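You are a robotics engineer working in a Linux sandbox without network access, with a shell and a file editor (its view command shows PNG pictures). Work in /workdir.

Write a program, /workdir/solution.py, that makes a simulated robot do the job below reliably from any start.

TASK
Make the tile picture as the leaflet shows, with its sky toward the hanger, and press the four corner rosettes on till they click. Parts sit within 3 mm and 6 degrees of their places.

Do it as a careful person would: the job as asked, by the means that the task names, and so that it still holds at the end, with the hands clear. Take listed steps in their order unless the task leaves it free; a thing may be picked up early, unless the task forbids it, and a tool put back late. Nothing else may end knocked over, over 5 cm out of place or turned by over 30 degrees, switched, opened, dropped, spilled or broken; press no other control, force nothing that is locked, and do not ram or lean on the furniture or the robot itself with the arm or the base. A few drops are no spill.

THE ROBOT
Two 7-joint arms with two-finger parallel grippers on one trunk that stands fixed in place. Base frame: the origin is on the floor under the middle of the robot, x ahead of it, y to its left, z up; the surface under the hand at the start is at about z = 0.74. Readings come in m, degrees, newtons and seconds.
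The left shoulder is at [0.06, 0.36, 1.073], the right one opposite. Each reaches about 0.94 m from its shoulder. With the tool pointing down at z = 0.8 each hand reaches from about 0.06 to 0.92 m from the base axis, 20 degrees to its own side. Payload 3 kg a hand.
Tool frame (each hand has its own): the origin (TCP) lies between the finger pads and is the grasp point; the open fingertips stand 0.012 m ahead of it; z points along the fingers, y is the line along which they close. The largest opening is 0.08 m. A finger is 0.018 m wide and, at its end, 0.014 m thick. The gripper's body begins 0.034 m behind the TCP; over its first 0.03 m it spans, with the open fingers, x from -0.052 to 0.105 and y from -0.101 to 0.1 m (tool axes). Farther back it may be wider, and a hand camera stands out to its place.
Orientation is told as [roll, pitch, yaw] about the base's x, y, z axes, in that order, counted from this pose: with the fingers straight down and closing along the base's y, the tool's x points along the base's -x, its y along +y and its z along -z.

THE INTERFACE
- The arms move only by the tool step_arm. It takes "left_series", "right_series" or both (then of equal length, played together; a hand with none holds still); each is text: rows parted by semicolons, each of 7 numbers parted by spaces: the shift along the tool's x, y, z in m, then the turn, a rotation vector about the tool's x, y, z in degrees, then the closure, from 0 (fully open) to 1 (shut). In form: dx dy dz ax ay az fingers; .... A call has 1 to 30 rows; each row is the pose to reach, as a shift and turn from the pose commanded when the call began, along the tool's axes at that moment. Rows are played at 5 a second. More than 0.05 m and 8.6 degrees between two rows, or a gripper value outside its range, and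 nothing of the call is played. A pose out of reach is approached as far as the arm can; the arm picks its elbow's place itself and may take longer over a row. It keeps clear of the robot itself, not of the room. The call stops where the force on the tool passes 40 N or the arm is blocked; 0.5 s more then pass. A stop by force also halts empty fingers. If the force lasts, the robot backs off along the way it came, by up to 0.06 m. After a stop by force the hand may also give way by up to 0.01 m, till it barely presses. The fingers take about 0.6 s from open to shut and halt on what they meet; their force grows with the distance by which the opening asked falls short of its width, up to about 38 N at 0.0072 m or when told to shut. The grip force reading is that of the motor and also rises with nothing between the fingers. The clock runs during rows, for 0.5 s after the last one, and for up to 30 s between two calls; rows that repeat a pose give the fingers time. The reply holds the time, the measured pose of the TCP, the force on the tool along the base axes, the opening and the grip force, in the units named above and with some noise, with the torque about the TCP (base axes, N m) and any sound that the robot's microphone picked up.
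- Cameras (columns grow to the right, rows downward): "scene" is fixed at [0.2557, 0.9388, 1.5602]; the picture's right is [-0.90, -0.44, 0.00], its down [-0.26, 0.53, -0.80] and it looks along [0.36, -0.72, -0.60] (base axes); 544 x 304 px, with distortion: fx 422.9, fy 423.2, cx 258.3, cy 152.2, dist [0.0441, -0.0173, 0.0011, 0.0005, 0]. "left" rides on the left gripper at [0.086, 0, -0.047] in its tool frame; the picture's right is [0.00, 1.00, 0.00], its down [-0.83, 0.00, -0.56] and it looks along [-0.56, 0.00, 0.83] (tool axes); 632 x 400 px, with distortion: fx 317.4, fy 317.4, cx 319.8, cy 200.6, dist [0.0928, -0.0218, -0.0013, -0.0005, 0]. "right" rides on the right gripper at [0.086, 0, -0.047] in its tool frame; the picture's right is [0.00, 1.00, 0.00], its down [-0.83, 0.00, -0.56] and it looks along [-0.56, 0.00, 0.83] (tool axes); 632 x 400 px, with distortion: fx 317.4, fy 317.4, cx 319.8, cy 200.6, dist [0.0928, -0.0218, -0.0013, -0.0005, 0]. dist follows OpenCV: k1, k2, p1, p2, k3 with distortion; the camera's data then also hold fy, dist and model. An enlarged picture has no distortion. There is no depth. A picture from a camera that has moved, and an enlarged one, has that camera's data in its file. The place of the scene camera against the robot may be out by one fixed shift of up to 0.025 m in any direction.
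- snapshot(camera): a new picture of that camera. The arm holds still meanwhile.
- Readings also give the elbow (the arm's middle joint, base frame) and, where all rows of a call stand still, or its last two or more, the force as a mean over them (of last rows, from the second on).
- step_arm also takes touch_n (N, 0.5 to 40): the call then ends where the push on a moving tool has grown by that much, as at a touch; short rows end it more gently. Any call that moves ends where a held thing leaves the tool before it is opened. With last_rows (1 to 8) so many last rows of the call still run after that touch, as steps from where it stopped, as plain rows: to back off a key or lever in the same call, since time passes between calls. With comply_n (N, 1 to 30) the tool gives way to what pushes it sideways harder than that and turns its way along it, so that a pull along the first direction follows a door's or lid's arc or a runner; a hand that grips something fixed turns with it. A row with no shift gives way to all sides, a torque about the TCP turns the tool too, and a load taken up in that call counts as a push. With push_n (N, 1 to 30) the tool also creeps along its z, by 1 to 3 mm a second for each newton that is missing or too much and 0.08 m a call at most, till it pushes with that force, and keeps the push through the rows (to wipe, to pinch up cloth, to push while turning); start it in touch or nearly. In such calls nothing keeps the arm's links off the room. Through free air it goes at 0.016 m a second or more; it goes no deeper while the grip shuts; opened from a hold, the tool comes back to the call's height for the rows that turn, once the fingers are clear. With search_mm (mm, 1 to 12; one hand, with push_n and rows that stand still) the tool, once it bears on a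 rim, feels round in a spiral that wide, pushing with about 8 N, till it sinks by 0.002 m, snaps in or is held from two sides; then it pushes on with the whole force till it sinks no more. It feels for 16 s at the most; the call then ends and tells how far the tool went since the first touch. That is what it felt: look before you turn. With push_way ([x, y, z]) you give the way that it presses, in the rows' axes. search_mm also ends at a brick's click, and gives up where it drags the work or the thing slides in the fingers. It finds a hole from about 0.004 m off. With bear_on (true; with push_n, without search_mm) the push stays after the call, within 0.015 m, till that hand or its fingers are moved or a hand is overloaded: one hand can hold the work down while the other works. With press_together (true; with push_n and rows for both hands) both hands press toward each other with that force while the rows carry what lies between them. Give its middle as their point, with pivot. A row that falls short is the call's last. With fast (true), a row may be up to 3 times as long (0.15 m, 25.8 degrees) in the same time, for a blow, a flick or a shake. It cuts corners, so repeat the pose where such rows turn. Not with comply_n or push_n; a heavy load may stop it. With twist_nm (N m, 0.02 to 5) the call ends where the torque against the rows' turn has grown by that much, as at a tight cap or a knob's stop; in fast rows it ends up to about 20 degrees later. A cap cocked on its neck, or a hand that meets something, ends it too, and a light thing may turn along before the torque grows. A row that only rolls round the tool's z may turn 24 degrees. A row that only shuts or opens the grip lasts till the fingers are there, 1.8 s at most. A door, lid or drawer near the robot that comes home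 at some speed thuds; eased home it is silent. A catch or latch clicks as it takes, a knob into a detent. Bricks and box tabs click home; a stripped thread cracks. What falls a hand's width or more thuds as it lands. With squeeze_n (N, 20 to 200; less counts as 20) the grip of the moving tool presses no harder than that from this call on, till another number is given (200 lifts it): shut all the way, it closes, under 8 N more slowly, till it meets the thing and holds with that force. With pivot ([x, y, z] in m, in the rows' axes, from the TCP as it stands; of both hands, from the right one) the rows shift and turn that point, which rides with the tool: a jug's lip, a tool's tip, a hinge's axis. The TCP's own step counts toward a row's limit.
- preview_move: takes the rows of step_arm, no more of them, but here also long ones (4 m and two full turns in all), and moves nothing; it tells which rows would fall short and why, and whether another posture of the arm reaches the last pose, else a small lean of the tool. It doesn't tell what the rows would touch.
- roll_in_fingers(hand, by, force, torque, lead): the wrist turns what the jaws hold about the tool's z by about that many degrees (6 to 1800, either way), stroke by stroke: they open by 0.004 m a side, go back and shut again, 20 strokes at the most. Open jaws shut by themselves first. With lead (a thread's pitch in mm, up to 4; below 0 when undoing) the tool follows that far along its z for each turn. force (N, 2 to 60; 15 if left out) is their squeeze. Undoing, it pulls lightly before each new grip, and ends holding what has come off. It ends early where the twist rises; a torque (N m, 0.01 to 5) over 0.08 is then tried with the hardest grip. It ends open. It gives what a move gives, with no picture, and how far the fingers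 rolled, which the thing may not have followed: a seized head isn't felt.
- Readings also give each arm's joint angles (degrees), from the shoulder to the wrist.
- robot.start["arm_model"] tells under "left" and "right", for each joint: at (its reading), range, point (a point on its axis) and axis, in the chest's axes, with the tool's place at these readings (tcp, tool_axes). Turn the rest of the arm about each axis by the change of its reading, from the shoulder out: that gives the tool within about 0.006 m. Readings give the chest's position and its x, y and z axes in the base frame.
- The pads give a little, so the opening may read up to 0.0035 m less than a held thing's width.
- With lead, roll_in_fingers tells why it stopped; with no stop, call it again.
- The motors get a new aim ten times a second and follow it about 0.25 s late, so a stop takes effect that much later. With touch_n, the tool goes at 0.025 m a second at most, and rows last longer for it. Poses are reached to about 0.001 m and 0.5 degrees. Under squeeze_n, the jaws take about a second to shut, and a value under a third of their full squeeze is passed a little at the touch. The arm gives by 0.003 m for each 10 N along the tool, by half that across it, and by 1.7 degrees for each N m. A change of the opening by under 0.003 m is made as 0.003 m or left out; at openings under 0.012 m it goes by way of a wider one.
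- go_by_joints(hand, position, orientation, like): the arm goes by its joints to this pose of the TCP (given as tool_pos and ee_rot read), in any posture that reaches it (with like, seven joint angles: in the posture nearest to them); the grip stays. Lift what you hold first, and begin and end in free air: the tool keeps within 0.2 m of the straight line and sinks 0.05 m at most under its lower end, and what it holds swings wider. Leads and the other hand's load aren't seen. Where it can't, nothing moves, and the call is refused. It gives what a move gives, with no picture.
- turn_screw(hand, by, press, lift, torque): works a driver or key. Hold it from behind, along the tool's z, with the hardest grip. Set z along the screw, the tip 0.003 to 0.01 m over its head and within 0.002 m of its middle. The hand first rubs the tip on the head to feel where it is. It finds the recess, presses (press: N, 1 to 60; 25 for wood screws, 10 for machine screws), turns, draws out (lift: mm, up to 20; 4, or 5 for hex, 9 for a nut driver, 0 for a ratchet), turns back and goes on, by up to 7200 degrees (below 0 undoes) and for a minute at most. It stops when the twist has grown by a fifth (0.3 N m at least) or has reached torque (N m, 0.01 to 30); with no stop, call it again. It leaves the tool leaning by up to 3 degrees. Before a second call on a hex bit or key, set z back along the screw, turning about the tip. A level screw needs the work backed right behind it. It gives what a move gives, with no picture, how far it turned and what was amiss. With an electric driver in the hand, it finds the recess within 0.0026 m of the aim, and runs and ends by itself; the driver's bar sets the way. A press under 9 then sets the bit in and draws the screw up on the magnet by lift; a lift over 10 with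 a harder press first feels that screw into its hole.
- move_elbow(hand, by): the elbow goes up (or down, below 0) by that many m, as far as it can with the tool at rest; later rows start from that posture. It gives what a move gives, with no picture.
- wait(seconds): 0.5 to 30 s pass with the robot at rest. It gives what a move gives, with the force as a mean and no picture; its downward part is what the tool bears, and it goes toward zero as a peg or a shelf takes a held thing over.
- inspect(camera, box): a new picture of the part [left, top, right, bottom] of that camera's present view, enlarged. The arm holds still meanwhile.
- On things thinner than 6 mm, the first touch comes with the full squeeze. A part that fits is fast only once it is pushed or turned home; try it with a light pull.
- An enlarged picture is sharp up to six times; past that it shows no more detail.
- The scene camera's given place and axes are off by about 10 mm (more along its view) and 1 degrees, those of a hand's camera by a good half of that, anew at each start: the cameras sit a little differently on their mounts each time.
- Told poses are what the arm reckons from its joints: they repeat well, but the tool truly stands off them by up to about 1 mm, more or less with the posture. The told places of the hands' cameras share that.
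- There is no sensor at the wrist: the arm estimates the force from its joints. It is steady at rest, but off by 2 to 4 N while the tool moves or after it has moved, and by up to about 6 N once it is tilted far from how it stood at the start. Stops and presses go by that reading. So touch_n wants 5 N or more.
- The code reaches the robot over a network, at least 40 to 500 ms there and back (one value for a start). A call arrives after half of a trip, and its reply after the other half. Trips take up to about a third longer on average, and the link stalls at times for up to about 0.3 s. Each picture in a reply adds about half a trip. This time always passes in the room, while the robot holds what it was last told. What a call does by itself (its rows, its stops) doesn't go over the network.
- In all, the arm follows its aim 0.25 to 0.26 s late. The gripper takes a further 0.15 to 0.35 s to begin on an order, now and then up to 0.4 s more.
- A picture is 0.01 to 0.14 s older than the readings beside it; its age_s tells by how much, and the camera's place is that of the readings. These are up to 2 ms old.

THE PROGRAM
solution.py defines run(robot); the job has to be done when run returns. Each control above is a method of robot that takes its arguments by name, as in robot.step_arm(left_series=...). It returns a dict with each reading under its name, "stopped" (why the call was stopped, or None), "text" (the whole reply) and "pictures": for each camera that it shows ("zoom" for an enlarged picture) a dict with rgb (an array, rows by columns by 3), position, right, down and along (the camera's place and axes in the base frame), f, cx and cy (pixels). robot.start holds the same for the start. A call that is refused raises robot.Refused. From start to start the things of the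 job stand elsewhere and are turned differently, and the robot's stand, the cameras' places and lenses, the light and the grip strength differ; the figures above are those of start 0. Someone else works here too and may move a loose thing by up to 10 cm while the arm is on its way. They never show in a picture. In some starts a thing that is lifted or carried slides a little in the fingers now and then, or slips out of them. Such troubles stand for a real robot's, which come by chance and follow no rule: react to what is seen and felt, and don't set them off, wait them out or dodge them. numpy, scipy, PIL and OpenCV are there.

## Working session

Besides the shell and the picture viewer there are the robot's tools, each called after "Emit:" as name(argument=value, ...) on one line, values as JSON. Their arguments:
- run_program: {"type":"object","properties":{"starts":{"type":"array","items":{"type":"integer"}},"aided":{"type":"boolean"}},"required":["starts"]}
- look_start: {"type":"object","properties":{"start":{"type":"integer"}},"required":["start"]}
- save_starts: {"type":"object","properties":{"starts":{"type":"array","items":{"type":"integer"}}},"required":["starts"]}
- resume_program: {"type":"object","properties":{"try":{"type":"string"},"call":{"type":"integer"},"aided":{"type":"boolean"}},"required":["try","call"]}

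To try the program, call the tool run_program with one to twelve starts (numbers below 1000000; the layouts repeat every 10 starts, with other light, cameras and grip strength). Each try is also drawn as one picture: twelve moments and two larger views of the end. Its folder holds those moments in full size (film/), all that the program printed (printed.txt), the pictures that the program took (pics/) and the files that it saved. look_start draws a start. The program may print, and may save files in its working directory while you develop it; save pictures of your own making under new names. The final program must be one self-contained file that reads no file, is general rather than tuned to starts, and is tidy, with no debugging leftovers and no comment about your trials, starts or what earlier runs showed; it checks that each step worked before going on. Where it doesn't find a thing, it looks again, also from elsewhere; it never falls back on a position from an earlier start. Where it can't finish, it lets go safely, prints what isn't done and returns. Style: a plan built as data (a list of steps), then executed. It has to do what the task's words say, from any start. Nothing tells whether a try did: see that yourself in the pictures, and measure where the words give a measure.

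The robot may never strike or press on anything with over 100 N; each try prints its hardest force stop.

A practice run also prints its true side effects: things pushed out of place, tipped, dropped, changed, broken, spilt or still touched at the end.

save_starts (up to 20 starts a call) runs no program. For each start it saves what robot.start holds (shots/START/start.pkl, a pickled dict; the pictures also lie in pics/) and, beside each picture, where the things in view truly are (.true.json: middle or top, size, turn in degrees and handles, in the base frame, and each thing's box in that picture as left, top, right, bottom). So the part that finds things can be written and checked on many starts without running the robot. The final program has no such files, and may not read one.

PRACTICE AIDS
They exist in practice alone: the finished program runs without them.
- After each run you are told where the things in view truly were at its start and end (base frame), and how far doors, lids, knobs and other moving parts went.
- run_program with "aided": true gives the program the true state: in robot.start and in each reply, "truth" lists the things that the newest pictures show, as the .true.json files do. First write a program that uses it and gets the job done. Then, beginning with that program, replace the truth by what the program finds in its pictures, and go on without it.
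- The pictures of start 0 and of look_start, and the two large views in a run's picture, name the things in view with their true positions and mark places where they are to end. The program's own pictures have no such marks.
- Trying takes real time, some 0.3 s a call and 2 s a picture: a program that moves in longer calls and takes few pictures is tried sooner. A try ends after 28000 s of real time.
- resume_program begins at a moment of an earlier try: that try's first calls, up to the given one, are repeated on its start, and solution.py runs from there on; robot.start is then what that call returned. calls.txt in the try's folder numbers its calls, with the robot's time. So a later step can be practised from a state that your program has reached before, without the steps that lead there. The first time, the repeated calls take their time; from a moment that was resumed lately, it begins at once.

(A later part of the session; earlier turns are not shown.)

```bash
    plan = np.c_[grid(span(-half[0], half[0], 12), span(-half[1], half[1], 12)), np.zeros((0, 0))] \
        if False else grid(span(-half[0], half[0], 12), span(-half[1], half[1], 12), [0])
    places = grid(span(440, 800, 15), span(-560, 560, 15))
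    obstacles = world.obstacles(part) + list(keep_clear)
    spots = []
    for yaw in range(0, part.shape.symmetry, 30):
        points = places[:, None] + apply(frame(yaw=yaw), plan)[:, :2]
        room = -outside(points, world.table_sides).max(axis=1) - 10
        for middle, radius, sides, _ in obstacles:
            near = norm(places - middle, axis=1) < radius + part.shape.radius + 40
            room[near] = np.minimum(room[near], outside(points[near], sides).min(axis=1))
        cost = (0.1 * norm(places - part.pose[:2, 3], axis=1) + 2 * np.maximum(32 - room, 0)
                + 0.05 * abs(wrap(yaw - heading(part.pose), part.shape.symmetry)))
        spots += [(c, x, y, yaw) for c, (x, y) in zip(cost[room > 12], places[room > 12])]
    return [(x, y, yaw) for _, x, y, yaw in sorted(spots)]


def spot_for(world, hand, part, hold, width, spots, useful):
    """The first of the spots at which the hand can set the part down and that is useful."""
    obstacles = world.obstacles(part)
    for x, y, yaw in spots:
        if np.hypot(*((x, y) - hand.shoulder[:2])) > 770 or not useful(x, y, None):
            continue
        for turn in range(0, 360, part.shape.symmetry):
            pose = frame(x, y, world.table, yaw=yaw + turn)
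            tool = pose @ inv(hold)
            if (hand.can_reach(tool, WORK_REACH)
                    and world.lift(apply(tool, hand_points(width, width + 10)), obstacles, 5) < 0
                    and useful(x, y, pose)):
                return pose
    return None


def board_in_reach(hands, pose, steps, limit):
    """Whether some hand can work on the place of each step with the board at this pose."""
    places = apply(pose, [step.place[:3, 3] for step in steps])
    shoulders = np.array([hand.shoulder for hand in hands])
    aside = norm(places[:, None, :2] - shoulders[:, :2], axis=2).min(axis=1) - WRIST_ASIDE
    below = shoulders[0, 2] - places[:, 2] - WRIST_BACK - 15
    return np.hypot(aside, below).max() <= limit


def board_ground(pose):
    return apply(pose, BOARD.corners)


def board_move(world, hands, steps):
    """The cheapest way to draw the board into reach: pick, goal, swept ground, parts in the way."""
    start, options = world.board.pose, []
    for dx, dy, yaw in grid(span(-200, 0, 10), span(-140, 140, 14), span(-45, 45, 15)):
        goal = frame(dx, dy) @ start @ frame(yaw=yaw)
        if (board_in_reach(hands, goal, steps, WORK_REACH - 14)
                and outside(board_ground(goal), world.table_sides).max() < -25):
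            options.append((np.hypot(dx, dy) + 0.8 * abs(yaw), goal))
    moves = []
    for cost, goal in sorted(options, key=lambda option: option[0])[:300]:
        halfway = start @ from_twist(to_twist(inv(start) @ goal) / 2)
        ground = np.vstack([board_ground(pose) for pose in (start, halfway, goal)])
        sides = ConvexHull(ground[:, :2]).equations
        at_goal = ConvexHull(np.vstack([board_ground(halfway), board_ground(goal)])[:, :2]).equations
        in_way = [t for t in world.loose if world.on_table(t)
                  and outside(apply(t.pose, t.shape.edges[:, :3]), at_goal).min() < 14]
        moves.append((cost + 70 * len(in_way), goal, sides, in_way))
    for _, goal, sides, in_way in sorted(moves, key=lambda move: move[0]):
        for pick in possible_picks(world, hands, world.board, board_grasps(world)):
            obstacles = world.obstacles(*world.assembly, *in_way)
            tools = pick.hand.path(start @ pick.grasp.pose, goal @ pick.grasp.pose, 10)
            points = hand_points(pick.grasp.width, pick.opening)
            if (pick.hand.can_reach(tools[-1], WORK_REACH)
                    and all(world.lift(apply(tool, points), obstacles, 3) < 0 for tool in tools)):
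                return pick, goal, (goal[:2, 3], 400.0, sides, world.table + RIM), in_way
    raise Trouble("there is no way to draw the board into reach")


E
python3 - <<'E'
p='/workdir/dev/src/60_plan.py'; s=open(p).read()
s=s.replace('''    plan = np.c_[grid(span(-half[0], half[0], 12), span(-half[1], half[1], 12)), np.zeros((0, 0))] \\
        if False else grid(''','''    plan = grid(''')
s=s.replace('''    obstacles, picks = world.obstacles(thing), []
''','''    obstacles, picks = world.obstacles(thing), []
''')
open(p,'w').write(s)
E
cat > src/70_job.py <<'E'
# ---------------------------------------------------------------- the job

CLEARANCE = 12.0     # over everything under the hand's way
IN_FINGERS = spread(4, 0.6, 1.5, 0.5, 3, 0.8)
OVERVIEWS = ((720, 150), (690, 420))    # x, and y toward the hand's own side
ATTEMPTS = 12


class Job:
    def __init__(self, robot, plan):
        self.robot, self.plan = robot, plan
        self.hands = [Hand(robot, "right"), Hand(robot, "left")]
        self.world = World()
        self.clicked = set()

    @property
    def steps_left(self):
        return [step for step in self.plan if step.name not in self.world.seated
                or step.clicks and step.name not in self.clicked]

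    # ------------------------------------------------------------ getting about

    def go(self, hand, pose):
        """Take the hand to a pose over the top of everything, with the other hand out of the way."""
        for other in self.hands:
            if other is not hand and distance(other.pose, other.rest) > 30:
                self.travel(other, other.rest)
        self.travel(hand, pose)

    def travel(self, hand, pose):
        points = hand_points(0, max(hand.gap, FULL_OPENING * (1 - hand.closure)))
        if hand.held:
            points = np.vstack([points, apply(hand.hold, hand.held.shape.edges[::2, :3])])
        obstacles = self.world.obstacles(hand.held)
        start, end = hand.aim, pose
        if distance(start, end) > 12 or norm(to_twist(inv(start) @ end)[3:]) > 0.15:
            lifts = [(self.world.lift(apply(at, points), obstacles, 10) + CLEARANCE, at[2, 3])
                     for at in [start] + hand.path(start, end, 18)]
            if max(lift for lift, _ in lifts) > 0:
                level = max(lift + z for lift, z in lifts)
                start, end = (raised(p, max(0.0, level - p[2, 3])) for p in (start, end))
        poses = []
        for a, b in ((hand.aim, start), (start, end), (end, pose)):
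            if not np.allclose(a, b, atol=1e-3):
                poses += hand.path(a, b)
        stopped = hand.play(poses + [pose])
        if stopped or distance(hand.pose, pose) > 8:
            raise Trouble(f"the {hand.side} hand did not get through: {stopped or 'it fell short'}")

    def look_at(self, hand, point, away, lean=18.0, yaw=None):
        """A view of the point, with the wrist turned as little from yaw as reach allows."""
        yaw = heading(hand.aim @ DOWN) if yaw is None else yaw
        obstacles = self.world.obstacles(hand.held)
        for turn, more in itertools.product((0, -20, 20, -45, 45, -90, 90, 135, -135, 180), (0, -15, 15)):
            pose = hand.looking_at(point, yaw + turn, lean + more, away)
            if (hand.can_reach(pose, PICK_REACH)
                    and self.world.lift(apply(pose, hand_points(0, 80)), obstacles, 10) < -15):
                self.go(hand, pose)
                return hand.look()
        raise Trouble(f"the {hand.side} hand cannot look there")

    def overview(self, hand, x, y):
        return self.look_at(hand, np.array([x, hand.sign * y, self.world.table]), 390, 18, 0)

    # ------------------------------------------------------------ finding things

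    def missing_shapes(self):
        missing = [step.shape for step in self.plan]
        for thing in [*self.world.seated.values(), *self.world.loose]:
            missing.remove(thing.shape)
        return missing

    def get_bearings(self):
        """Find the kit, and use it to measure how each camera sits on its hand."""
        world = self.world
        views = {hand: [self.overview(hand, x, y) for x, y in OVERVIEWS] for hand in self.hands}
        every = [view for hand in self.hands for view in views[hand]]
        board = Thing(BOARD, np.eye(4))
        for _, board.pose in world.detect([board], every, 1, UNCALIBRATED):
            world.board = board
        world.find_missing(every, self.missing_shapes(), UNCALIBRATED)
        world.map_table(every)
        heights = []
        for hand in self.hands[::-1]:
            targets = [t for t in world.things if t.shape is not ROSETTE]
            if not targets:
                raise Trouble("none of the kit was seen")
            near = min(targets, key=lambda t: distance(t.pose, frame(640, hand.sign * 150)))
            facing = hand.bearing(near.pose)
            close = [self.look_at(hand, near.pose[:3, 3], away, lean, facing - hand.sign * turn)
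                     for turn, lean, away in ((180, 24, 230), (90, -8, 240), (0, 28, 220), (-85, -8, 240))]
            heights.append(calibrate(hand, views[hand] + close, world.things, world.table))
            world.table = np.mean(heights)
        self.take_stock([view for hand in self.hands for view in views[hand]])

    def take_stock(self, views):
        """Check what is known against the views, and look for the rest. True if all is found."""
        world = self.world
        carried = [hand.held for hand in self.hands]
        for thing in [t for t in world.loose if t not in carried]:
            whole = [v for v in views if v.visible(thing.points(), thing, []).mean() > 0.3
                     and v.inside(v.project(thing.points())).all()]
            if whole and not self.confirm([thing], whole, LYING):
                world.loose.remove(thing)
        if not (world.board and self.confirm(world.assembly, views, LYING)):
            group = world.assembly or [Thing(BOARD, np.eye(4))]
            found = world.detect(group, views, 1, LYING)
            if not found:
                return False
            shift_group(group, found[0][1])
            world.board = group[0]
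        return not world.find_missing(views, self.missing_shapes(), LYING)

    def confirm(self, group, views, doubt, play=4.0):
        """Fit the group anew; if the views don't bear it out, it keeps its pose."""
        start = group[0].pose
        loose = group[0].shape is not BOARD
        support, colour = settle(group, views, self.world.things, play, doubt, any_turn=loose)
        if support > 0.5 and (colour > 0.5 or not loose):
            return True
        shift_group(group, start)
        return False

    def survey(self):
        """Look over the table, from more and more places, until everything is accounted for."""
        views = []
        places = [(hand, x, y) for spots in (OVERVIEWS, ((560, 250), (780, 280), (600, 0)))
                  for hand in sorted(self.hands, key=lambda h: -distance(h.pose, h.rest))
                  for x, y in spots]
        for count, place in enumerate(places, 1):
            views.append(self.overview(*place))
            if count >= 4 and self.take_stock(views):
                return
        if not self.world.board:
            raise Trouble("the board was not found")

    def check_board(self, hand):
        """A view of the whole board, with the board fitted to it."""
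        world = self.world
        view = self.look_at(hand, apply(world.board.pose, (0, 0, RIM)), 215, 12)
        if not self.confirm(world.assembly, [view], spread(5, 5, 1, 0.4, 0.4, 5), 8):
            raise Trouble("the board is not where it was")
        return view

    # ------------------------------------------------------------ taking and setting down

    def take(self, thing, choose):
        """Take a thing by the pick that choose() gives. False if a close look leaves no such pick."""
        world = self.world
        group = world.assembly if thing is world.board else [thing]
        for _ in range(4):
            pick = choose()
            if pick is None:
                return False
            hand, tool = pick.hand, thing.pose @ pick.grasp.pose
            over = raised(tool, 55)
            if distance(hand.pose, over) < 10 and norm(to_twist(inv(over) @ hand.pose)[3:]) < 0.3 and _:
                break
            hand.closure = 1 - pick.opening / FULL_OPENING
            self.go(hand, over)
            if not self.confirm(group, [hand.look()], LYING if world.on_table(thing) else FREE):
                raise Trouble(f"the {thing.shape.name} is not where it was")
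        else:
            raise Trouble(f"the {thing.shape.name} does not look the same twice")
        hand.closure = 1 - pick.opening / FULL_OPENING
        above = raised(tool, thing.points()[:, 2].max() + 5 - apply(tool, (0, 0, FINGERTIP))[2])
        hand.shift_to(above)
        hand.home_in(above)
        if hand.shift_to(tool, 3, touch_n=10) and hand.pose[2, 3] > tool[2, 3] + 1.5:
            hand.move(over)
            raise Trouble(f"the fingers met something over the {thing.shape.name}")
        hand.set_opening(0)
        if abs(hand.gap - pick.grasp.width + 0.7) > 2.5:
            hand.set_opening(pick.opening)
            hand.move(over)
            raise Trouble(f"the fingers did not close on the {thing.shape.name}")
        hold = inv(hand.pose) @ thing.pose
        planned = inv(pick.grasp.pose)
        hold = frame(hold[0, 3] - planned[0, 3], 0, hold[2, 3] - planned[2, 3]) @ planned
        hand.held, hand.hold, hand.width = thing, hold, hand.gap
        return True

    def measure_hold(self, hand, view):
        """See how the part sits in the fingers now."""
        part = hand.held
        view.riders = view.riders[:1]
        tool = Thing(Shape("grip", 0), hand.pose)
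        tool.shape.solid(apply(hand.hold, part.shape.corners))
        edges = part.shape.edges_from(apply(inv(part.pose), view.pose[:3, 3]))
        carrier = Thing(part.shape.seen_from(hand.hold), hand.pose)
        best = None
        for ranges in (spread(3, 0, 3, 0, 4, 0), spread(12, 0, 9, 0, 16, 0)):
            carrier.pose = hand.pose
            search_edges([carrier], [view], [], ranges)
            doubt = IN_FINGERS.copy()
            if part.shape is ROSETTE:
                doubt[5] = np.radians(4)
            support, _ = fit_edges([carrier], [view], [], doubt)
            if best is None or support > best[0]:
                best = support, carrier.pose
            if support > 0.7:
                break
        if best[0] < 0.45:
            raise Trouble(f"the {part.shape.name} cannot be made out in the fingers")
        hand.hold = inv(hand.pose) @ best[1] @ hand.hold
        part.pose = hand.pose @ hand.hold
        view.riders.append(Thing(part.shape, part.pose))

    def set_down(self, hand, pose):
        """Set the held part down on the table at this pose."""
        part = hand.held
        self.go(hand, raised(pose, 25) @ inv(hand.hold))
        self.measure_hold(hand, hand.look())
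        tool = pose @ inv(hand.hold)
        hand.shift_to(raised(tool, 6))
        hand.shift_to(raised(tool, -0.8), 2, touch_n=8)
        if hand.pose[2, 3] > tool[2, 3] + 4:
            hand.move(raised(tool, 50))
            raise Trouble(f"the {part.shape.name} met something over its spot")
        hand.release(hand.width + 10)
        part.pose = frame(*part.pose[:2, 3], self.world.table, yaw=heading(part.pose))
        hand.move(raised(hand.aim, 45))

    def move_part(self, part, useful, keep_clear=()):
        """Put a part at another spot on the table, leaning the hand if it lies far away."""
        world = self.world
        grasps = part_grasps(part.shape, (0, 8, 15, 22, 28, 33, 37))
        chosen = []

        def choose():
            spots = free_spots(world, part, keep_clear)
            for pick in possible_picks(world, self.hands, part, grasps)[:40]:
                spot = spot_for(world, pick.hand, part, inv(pick.grasp.pose), pick.grasp.width, spots, useful)
                if spot is not None:
                    chosen[:] = pick.hand, spot
                    return pick
            return None

        if not self.take(part, choose):
            raise Trouble(f"there is no way to move the {part.shape.name}")
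        self.set_down(*chosen)

    def bring_board_near(self):
        world = self.world
        while not board_in_reach(self.hands, world.board.pose, self.steps_left, WORK_REACH - 5):
            pick, goal, ground, in_way = board_move(world, self.hands, self.steps_left)
            if in_way:
                self.move_part(in_way[0], lambda x, y, pose: True, [ground])
                continue
            self.take(world.board, lambda: pick)
            hand = pick.hand
            stopped = hand.move(goal @ inv(hand.hold), 8)
            pose, hand.held = world.board.pose, None
            world.board.pose = start = self.board_before
            hand.release(pick.opening)
            hand.move(raised(hand.aim, 45))
            self.check_board(hand)

    # ------------------------------------------------------------ seating

    def fetch(self, step):
        """Get a part for the step into a hand that can seat it."""
        world = self.world
        for _ in range(4):
            parts = [t for t in world.loose if t.shape is step.shape]
            if not parts:
                raise Trouble(f"no {step.shape.name} was found")
            costs = seating_costs(world, self.hands, step, parts[0])
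            if not costs:
                raise Trouble(f"no hand has room to seat the {step.name}")
            picks = [(direct_pick(world, part, costs), part) for part in parts]
            pick, part = min(picks, key=lambda p: p[0].cost if p[0] else 1000 + distance(p[1].pose, world.board.pose))
            if pick is None:
                self.move_part(part, self.good_for(part, costs))
            elif self.take(part, lambda: direct_pick(world, part, costs)):
                return
        raise Trouble(f"the {step.name} could not be taken")

    def good_for(self, part, costs):
        shoulders = np.array([hand.shoulder[:2] for hand, _ in costs])

        def useful(x, y, pose):
            if pose is None:
                return norm(shoulders - (x, y), axis=1).min() < 770
            before, part.pose = part.pose, pose
            pick = direct_pick(self.world, part, costs)
            part.pose = before
            return pick is not None and pick.opening > pick.grasp.width + 9

        return useful

    def goal_on_board(self, step):
        """The step's place; a tile that goes between others is put in the middle of the room left."""
        place = step.place.copy()
        if step.shape in TILES.values():
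            tiles = [(inv(self.world.board.pose) @ t.pose)[:2, 3] for t in self.world.seated.values()
                     if t.shape in TILES.values()]
            for axis in (0, 1):
                line = [t[axis] for t in tiles if abs(t[1 - axis] - place[1 - axis, 3]) < TILE]
                ends = line + [-RECESS[axis] - TILE, RECESS[axis] + TILE]
                low = max(end for end in ends if end < place[axis, 3])
                high = min(end for end in ends if end > place[axis, 3])
                if high - low < 4 * TILE + 6:
                    place[axis, 3] = (low + high) / 2
        return place

    def seat(self, hand, step):
        world, part = self.world, hand.held
        obstacles = world.obstacles(part)
        for attempt in range(4):
            seating = best_seating(world, hand, step, hand.hold, hand.width + 0.7, obstacles, PICK_REACH)
            if seating is None:
                spot = spot_for(world, hand, part, hand.hold, hand.width, free_spots(world, part), lambda *_: True)
                if spot is None:
                    raise Trouble(f"there is no room to take the {step.name} anew")
                return self.set_down(hand, spot)
            tool = world.board.pose @ self.goal_on_board(step) @ seating[1] @ inv(hand.hold)
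            over = raised(tool, 27)
            if attempt and distance(hand.pose, over) < 4 and norm(to_twist(inv(over) @ hand.pose)[3:]) < 0.06:
                break
            self.go(hand, over)
            view = hand.look()
            self.measure_hold(hand, view)
            if not self.confirm(world.assembly, [view], spread(3, 3, 1, 0.3, 0.3, 3), 3):
                raise Trouble("the board is not where it was")
            obstacles = world.obstacles(part)
        else:
            raise Trouble(f"the {step.name} does not stay put in the fingers")
        fall = fall_height(world, tool, hand.width + 0.7, obstacles)
        aside = frame(*(world.board.pose[:3, :2] @ step.enter))
        entry = aside @ raised(tool, 21 if step.clicks else 13)
        hand.shift_to(entry)
        hand.home_in(entry)
        turn_in = max(step.slide_at, fall)
        self.lower(hand, step, aside @ raised(tool, turn_in))
        if any(step.enter):
            hand.shift_to(raised(tool, turn_in))
        if step.clicks:
            self.lower(hand, step, raised(tool, 6))
            self.press(hand, step)
        elif not fall:
            self.lower(hand, step, raised(tool, -0.3))
        hand.release(hand.width + 0.7 + RELEASE_ROOM)
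        part.pose = tool @ hand.hold
        hand.move(raised(hand.aim, 30), 15)
        self.check_seat(hand, step, part)

    def lower(self, hand, step, pose):
        hand.shift_to(pose, 2, touch_n=9)
        if hand.pose[2, 3] > pose[2, 3] + 2:
            hand.move(raised(hand.aim, 22))
            raise Trouble(f"the {step.name} did not go down into its place")

    def press(self, hand, step):
        for force in (18, 30):
            hand.play([hand.aim] * 12, push_n=force)
            if hand.heard("click"):
                self.clicked.add(step.name)
                return

    def check_seat(self, hand, step, part):
        world = self.world
        on_board = inv(world.board.pose) @ part.pose
        view = self.check_board(hand)
        part.pose = world.board.pose @ on_board
        search_edges([part], [view], world.things, spread(4, 4, 0, 0, 0, 5))
        support, _ = fit_edges([part], [view], world.things, spread(4, 4, 1.5, 2, 2, 6))
        miss = to_twist(inv(world.board.pose @ step.place) @ part.pose)
        miss[5] = np.radians(wrap(np.degrees(miss[5]), step.shape.symmetry))
        self.last_check = support, miss
        if support < 0.5 or (abs(miss) > spread(2, 2, 1.5, 2.5, 2.5, 4)).any():
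            raise Trouble(f"the {step.name} does not sit right")
        world.loose.remove(part)
        world.seated[step.name] = part

    # ------------------------------------------------------------ all of it

    def advance(self, step):
        holders = [hand for hand in self.hands if hand.held]
        if not holders:
            self.bring_board_near()
            self.fetch(step)
            holders = [hand for hand in self.hands if hand.held]
        self.seat(holders[0], step)

    def execute(self):
        self.get_bearings()
        for step in self.plan:
            for _ in range(ATTEMPTS):
                if step not in self.steps_left:
                    break
                try:
                    self.advance(step)
                except Trouble as trouble:
                    print(f"{step.name}: {trouble}")
                    self.survey()
        for hand in self.hands:
            self.travel(hand, hand.rest)


def run(robot):
    Job(robot, build_plan()).execute()
E
python3 - <<'E'
p='/workdir/dev/src/70_job.py'; s=open(p).read()
a=s.index("        tool = Thing(Shape(\"grip\""); b=s.index("        best = None")
s=s[:a]+"        carrier = Thing(part.shape, part.pose)\n"+s[b:]
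s=s.replace('''            carrier.pose = hand.pose
            search_edges([carrier], [view], [], ranges)''','''            carrier.pose = part.pose
            search_edges([carrier], [view], [], ranges, hand.hold)''').replace("fit_edges([carrier], [view], [], doubt)","fit_edges([carrier], [view], [], doubt, hand.hold)")
s=s.replace("hand.hold = inv(hand.pose) @ best[1] @ hand.hold","hand.hold = inv(hand.pose) @ best[1]")
s=s.replace('''            stopped = hand.move(goal @ inv(hand.hold), 8)
            pose, hand.held = world.board.pose, None
            world.board.pose = start = self.board_before
            hand.release(pick.opening)
''','''            hand.held = None
            hand.move(frame(z=hand.aim[2, 3] - (goal @ inv(hand.hold))[2, 3]) @ goal @ inv(hand.hold), 8)
            moved = hand.pose @ hand.hold
            shift_group(world.assembly, frame(*moved[:2, 3], world.table, yaw=heading(moved)))
            hand.release(pick.opening)
''')
s=s.replace("step not in self.steps_left","step.name not in [left.name for left in self.steps_left]")
open(p,'w').write(s)
p='/workdir/dev/src/30_vision.py'; s=open(p).read()
s=s.replace('''def search_edges(group, views, others, ranges):
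    """Move the group to the best of a grid of poses; ranges is non-zero along up to three axes."""
    lead = group[0]
''','''def search_edges(group, views, others, ranges, hold=np.eye(4)):
    """Move the group to the best of a grid of poses; ranges is non-zero along up to three axes.

    The axes are the group's own or, given its pose in a tool as hold, the tool's.
    """
    lead = group[0]
    axes = lead.pose @ inv(hold)
''').replace("twists @ adjoint(lead.pose).T","twists @ adjoint(axes).T").replace("shift_group(group, lead.pose @ from_twist(twists[np.argmax(votes)]))","shift_group(group, axes @ from_twist(twists[np.argmax(votes)]) @ hold)")
a=s.index("def fit_edges"); b=s.index("def group_skin")
s=s[:a]+'''def fit_edges(group, views, others, doubt, hold=np.eye(4)):
    """Settle the group on the edges in the views; doubt is its spread about its present pose."""
    axes = expected = group[0].pose @ inv(hold)
    for width in (2.5, 2, 1.5, 1, 1):
        local = adjoint(axes)
        matrix = np.diag(doubt ** -2.0)
        vector = matrix @ to_twist(inv(axes) @ expected)
        for view in views:
            h, g = Edges(view, group, others, int(2 * width + 1)).equations(width)
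            matrix, vector = matrix + local.T @ h @ local, vector + local.T @ g
        axes = axes @ from_twist(np.linalg.solve(matrix, vector))
        shift_group(group, axes @ hold)
    return edge_support(group, views, others)


'''+s[b:]
open(p,'w').write(s)
E
cat > tail.py <<'E'


# ======== DEV ONLY ========
import pickle as _pk, time as _tm, traceback as _tb, sys as _sys
_log=open('log.txt','w'); _S={'n':0}
def L(*a): _log.write(' '.join(str(x) for x in a)+'\n'); _log.flush()
def _t(T): t=to_twist(T); return np.r_[t[:3],np.degrees(t[3:])].round(2).tolist()
def _p(T): return np.r_[T[:3,3],Rotation.from_matrix(T[:3,:3]).as_euler('xyz',degrees=True)].round(1).tolist()
class _R:
    def __init__(s,r): s.r=r; s.start=r.start; s.Refused=r.Refused
    def __getattr__(s,n):
        f=getattr(s.r,n)
        def g(**k):
            _S['n']+=1; r=f(**k)
            if n=='step_arm':
                h='left' if 'left_series' in k else 'right'
                ex=[l for l in r['text'].split('\n') if not l.startswith(('t:','left_','right_','chest','left joints','right joints'))]
                L('   #%d'%_S['n'],r['t'],h[0],k[h+'_series'].count(';')+1,{a:b for a,b in k.items() if 'series' not in a} or '',[round(v*1000,1) for v in r[h+'_tool_pos']],r[h+'_ee_rot'],'F',r[h+'_wrist_force'],'gap',round(r[h+'_finger_gap']*1000,1),ex or '')
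            else:
                j=_S['job']; L('   #%d'%_S['n'],n,k)
                _pk.dump(dict(table=j.world.table,board=j.world.board and j.world.board.pose,seated={a:(t.shape.name,t.pose) for a,t in j.world.seated.items()},loose=[(t.shape.name,t.pose) for t in j.world.loose],
                    hands={h.side:dict(err=h.mount_error,mount=h.told_mount,gap=h.gap,held=h.held and h.held.shape.name,hold=h.hold,width=h.width) for h in j.hands}),open('s%03d.pkl'%_S['n'],'wb'))
            return r
        return g
def _wrap(c,n,post=None,pre=None):
    f=getattr(c,n)
    def g(*a,**k):
        t0=_tm.process_time()
        if pre: L('>',n,pre(*a,**k))
        try: r=f(*a,**k)
        except Trouble as e:
            if not getattr(e,'seen',0): L('!! TROUBLE',n,e); e.seen=1
            raise
        if post: L('<',n,post(r,*a,**k),'%.1fs'%(_tm.process_time()-t0))
        return r
    setattr(c,n,g)
_settle=settle
def settle(*a,**k): _S['last']=r=_settle(*a,**k); return r
def _stock(r,j,*a): return r,round(j.world.table,2),[(h.side,_t(h.mount_error)) for h in j.hands],[(t.shape.name,_p(t.pose)) for t in j.world.things+j.world.leaflet],[s.name for s in j.missing_shapes()]
exec(open('/dev/null').read())
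E
cat >> tail.py <<'E'
_wrap(Job,'take_stock',_stock)
_wrap(Job,'confirm',lambda r,j,g,*a,**k:(g[0].shape.name,r,np.round(_S['last'],2).tolist(),_p(g[0].pose)))
_wrap(Job,'measure_hold',lambda r,j,h,v:(_t(h.hold@inv(_S['hold0'])),round(edge_support([h.held],[View.__new__(View)] and [_nor(v)],[])[0],2)))
def _nor(v):
    import copy; w=copy.copy(v); w.riders=v.riders[:1]; return w
def _took(r,j,t,c):
    for h in j.hands:
        if h.held: _S['hold0']=h.hold; return t.shape.name,h.side,_p(inv(h.hold)@DOWN),h.width
    return r
_wrap(Job,'take',_took,lambda j,t,c:t.shape.name)
_wrap(Job,'check_seat',lambda r,j,h,s,p:(s.name,round(j.last_check[0],2),np.r_[j.last_check[1][:3],np.degrees(j.last_check[1][3:])].round(2).tolist()))
_wrap(Job,'advance',None,lambda j,s:'======== '+s.name)
_wrap(Job,'move_part',None,lambda j,p,*a:p.shape.name)
_wrap(Job,'set_down',None,lambda j,h,p:_p(p))
_wrap(Job,'seat',None,lambda j,h,s:h.side)
_init=Job.__init__
def _i(s,*a): _init(s,*a); _S['job']=s
Job.__init__=_i
_run=run
def run(robot):
    t0=_tm.time()
    try: _run(_R(robot))
    except Exception: L(_tb.format_exc()); print(_tb.format_exc()[-600:])
    print('real %.0f s, cpu %.0f s'%(_tm.time()-t0,_tm.process_time()),'left:',[s.name for s in _S['job'].steps_left])
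E
sed -i "/exec(open/d" tail.py
cat > build.sh <<'E'
#!/bin/bash
cd /workdir/dev; cat src/*.py > ../solution.py; [ "$1" = final ] || cat tail.py >> ../solution.py; python3 -m py_compile ../solution.py && wc -l ../solution.py
E
chmod +x build.sh; sed -i 's/^ATTEMPTS = 12/ATTEMPTS = 3/' src/70_job.py; ./build.sh; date
```

```text
1651 ../solution.py
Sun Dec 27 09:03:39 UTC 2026
```

Emit:
run_program(starts=[0])

```text
start 0: the program ran to its end; ended at 881 s after 397 calls; force stops 0; side effects: rail bottom is still touched; picture: runs/008_start0/film.png
truly, at the start (base frame, m): backing board middle [0.718, -0.069, 0.751], turned 85.0 degrees; sun tile middle [0.865, 0.121, 0.745], turned -25.0 degrees; palm tile middle [0.702, 0.337, 0.745], turned -150.0 degrees; cloud tile middle [0.848, 0.269, 0.745], turned 88.0 degrees; boat tile middle [0.76, 0.082, 0.745], turned 179.0 degrees; trunk tile middle [0.799, 0.398, 0.745], turned 105.0 degrees; hut tile middle [0.699, 0.196, 0.745], turned -26.0 degrees; long frame rail middle [0.695, -0.288, 0.749], turned 93.0 degrees; long frame rail middle [0.602, -0.39, 0.749], turned -47.0 degrees; short frame rail middle [0.762, -0.315, 0.749], turned 81.0 degrees; short frame rail middle [0.846, -0.319, 0.749], turned -49.0 degrees; corner rosette middle [0.766, 0.249, 0.756], turned -117.0 degrees; corner rosette middle [0.582, -0.012, 0.756], turned -156.0 degrees; corner rosette middle [0.599, 0.275, 0.756], turned 87.0 degrees; corner rosette middle [0.857, -0.106, 0.756], turned -123.0 degrees
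truly, at the end (base frame, m): backing board middle [0.687, -0.074, 0.751], turned 100.0 degrees; sun tile middle [0.683, -0.124, 0.756], turned 100.0 degrees; palm tile middle [0.673, -0.075, 0.756], turned 99.0 degrees; cloud tile middle [0.666, -0.028, 0.756], turned 100.0 degrees; boat tile middle [0.721, -0.068, 0.756], turned 100.0 degrees; trunk tile middle [0.799, 0.398, 0.745], turned 105.0 degrees; hut tile middle [0.699, 0.196, 0.745], turned -26.0 degrees; long frame rail middle [0.641, -0.082, 0.762], turned 100.0 degrees; long frame rail middle [0.722, -0.093, 0.975], turned -131.0 degrees; short frame rail middle [0.762, -0.315, 0.749], turned 81.0 degrees; short frame rail middle [0.846, -0.319, 0.749], turned -49.0 degrees; corner rosette middle [0.766, 0.249, 0.756], turned -117.0 degrees; corner rosette middle [0.583, -0.013, 0.756], turned -156.0 degrees; corner rosette middle [0.599, 0.275, 0.756], turned 87.0 degrees; corner rosette middle [0.857, -0.106, 0.756], turned -123.0 degrees; leaflet middle [1.06, -0.111, 0.873], turned -99.0 degrees
boat tile: the board is not where it was
boat tile: the boat tile did not go down into its place
boat tile: the board is not where it was
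hut tile: the board is not where it was
hut tile: the board is not where it was
hut tile: the board is not where it was
bottom rail: the long rail is not where it was
bottom rail: the long rail is not where it was
bottom rail: the long rail is not where it was
left rail: the left rail did not go down into its place
left rail: the left rail did not go down into its place
left rail: the left rail did not go down into its place
right rail: the right rail did not go down into its place
right rail: the right rail did not go down into its place
y", line 1251, in overview
    return self.look_at(hand, np.array([x, hand.sign * y, self.world.table]), 390, 18, 0)
           ~~~~~~~~~~~~^^^^^^^^^^^^^^^^^^^^^^^^^^^^^^^^^^^^^^^^^^^^^^^^^^^^^^^^^^^^^^^^^^
  File "solution.py", line 1246, in look_at
    self.go(hand, pose)
    ~~~~~~~^^^^^^^^^^^^
  File "solution.py", line 1216, in go
    self.travel(hand, pose)
    ~~~~~~~~~~~^^^^^^^^^^^^
  File "solution.py", line 1236, in travel
    raise Trouble(f"the {hand.side} hand did not get through: {stopped or 'it fell short'}")
<run_path>.Trouble: the right hand did not get through: it fell short

real 895 s, cpu 121 s left: ['boat tile', 'hut tile', 'bottom rail', 'left rail', 'right rail', 'top left rosette', 'top right rosette', 'bottom left rosette', 'bottom right rosette']
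```

```bash
cd /workdir; ls; ls dev dev/src runs; wc -l dev/src/*; cat dev/build.sh; cat dev/tail.py
```

```text
__pycache__
dev
pics
runs
shots
solution.py
start0
dev:
_all.py
art.py
art_boat.npy
art_cloud.npy
art_hut.npy
art_palm.npy
art_sun.npy
art_trunk.npy
base.py
boardgeo.py
build.sh
cal0.pkl
leaf.png
leaftop.png
lib.py
m.png
mont.py
o0.txt
o1.txt
parts.png
sheet.py
sheet0.png
sheet1.png
sheet2.png
src
t_det.py
t_pal.py
tail.py
truth.py
vis.py

dev/src:
10_geometry.py
20_kit.py
30_vision.py
40_hands.py
50_world.py
60_plan.py
70_job.py

runs:
002_start1
003_start0
004_start0
006_start0
007_start0
008_start0
   82 dev/src/10_geometry.py
  230 dev/src/20_kit.py
  322 dev/src/30_vision.py
  159 dev/src/40_hands.py
  178 dev/src/50_world.py
  217 dev/src/60_plan.py
  400 dev/src/70_job.py
 1588 total
#!/bin/bash
cd /workdir/dev; cat src/*.py > ../solution.py; [ "$1" = final ] || cat tail.py >> ../solution.py; python3 -m py_compile ../solution.py && wc -l ../solution.py


# ======== DEV ONLY ========
import pickle as _pk, time as _tm, traceback as _tb, sys as _sys
_log=open('log.txt','w'); _S={'n':0}
def L(*a): _log.write(' '.join(str(x) for x in a)+'\n'); _log.flush()
def _t(T): t=to_twist(T); return np.r_[t[:3],np.degrees(t[3:])].round(2).tolist()
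def _p(T): return np.r_[T[:3,3],Rotation.from_matrix(T[:3,:3]).as_euler('xyz',degrees=True)].round(1).tolist()
class _R:
    def __init__(s,r): s.r=r; s.start=r.start; s.Refused=r.Refused
    def __getattr__(s,n):
        f=getattr(s.r,n)
        def g(**k):
            _S['n']+=1; r=f(**k)
            if n=='step_arm':
                h='left' if 'left_series' in k else 'right'
                ex=[l for l in r['text'].split('\n') if not l.startswith(('t:','left_','right_','chest','left joints','right joints'))]
                L('   #%d'%_S['n'],r['t'],h[0],k[h+'_series'].count(';')+1,{a:b for a,b in k.items() if 'series' not in a} or '',[round(v*1000,1) for v in r[h+'_tool_pos']],r[h+'_ee_rot'],'F',r[h+'_wrist_force'],'gap',round(r[h+'_finger_gap']*1000,1),ex or '')
            else:
                j=_S['job']; L('   #%d'%_S['n'],n,k)
                _pk.dump(dict(table=j.world.table,board=j.world.board and j.world.board.pose,seated={a:(t.shape.name,t.pose) for a,t in j.world.seated.items()},loose=[(t.shape.name,t.pose) for t in j.world.loose],
                    hands={h.side:dict(err=h.mount_error,mount=h.told_mount,gap=h.gap,held=h.held and h.held.shape.name,hold=h.hold,width=h.width) for h in j.hands}),open('s%03d.pkl'%_S['n'],'wb'))
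            return r
        return g
def _wrap(c,n,post=None,pre=None):
    f=getattr(c,n)
    def g(*a,**k):
        t0=_tm.process_time()
        if pre: L('>',n,pre(*a,**k))
        try: r=f(*a,**k)
        except Trouble as e:
            if not getattr(e,'seen',0): L('!! TROUBLE',n,e); e.seen=1
            raise
        if post: L('<',n,post(r,*a,**k),'%.1fs'%(_tm.process_time()-t0))
        return r
    setattr(c,n,g)
_settle=settle
def settle(*a,**k): _S['last']=r=_settle(*a,**k); return r
def _stock(r,j,*a): return r,round(j.world.table,2),[(h.side,_t(h.mount_error)) for h in j.hands],[(t.shape.name,_p(t.pose)) for t in j.world.things+j.world.leaflet],[s.name for s in j.missing_shapes()]
_wrap(Job,'take_stock',_stock)
_wrap(Job,'confirm',lambda r,j,g,*a,**k:(g[0].shape.name,r,np.round(_S['last'],2).tolist(),_p(g[0].pose)))
_wrap(Job,'measure_hold',lambda r,j,h,v:(_t(h.hold@inv(_S['hold0'])),round(edge_support([h.held],[View.__new__(View)] and [_nor(v)],[])[0],2)))
def _nor(v):
    import copy; w=copy.copy(v); w.riders=v.riders[:1]; return w
def _took(r,j,t,c):
    for h in j.hands:
        if h.held: _S['hold0']=h.hold; return t.shape.name,h.side,_p(inv(h.hold)@DOWN),h.width
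    return r
_wrap(Job,'take',_took,lambda j,t,c:t.shape.name)
_wrap(Job,'check_seat',lambda r,j,h,s,p:(s.name,round(j.last_check[0],2),np.r_[j.last_check[1][:3],np.degrees(j.last_check[1][3:])].round(2).tolist()))
_wrap(Job,'advance',None,lambda j,s:'======== '+s.name)
_wrap(Job,'move_part',None,lambda j,p,*a:p.shape.name)
_wrap(Job,'set_down',None,lambda j,h,p:_p(p))
_wrap(Job,'seat',None,lambda j,h,s:h.side)
_init=Job.__init__
def _i(s,*a): _init(s,*a); _S['job']=s
Job.__init__=_i
_run=run
def run(robot):
    t0=_tm.time()
    try: _run(_R(robot))
    except Exception: L(_tb.format_exc()); print(_tb.format_exc()[-600:])
    print('real %.0f s, cpu %.0f s'%(_tm.time()-t0,_tm.process_time()),'left:',[s.name for s in _S['job'].steps_left])
```

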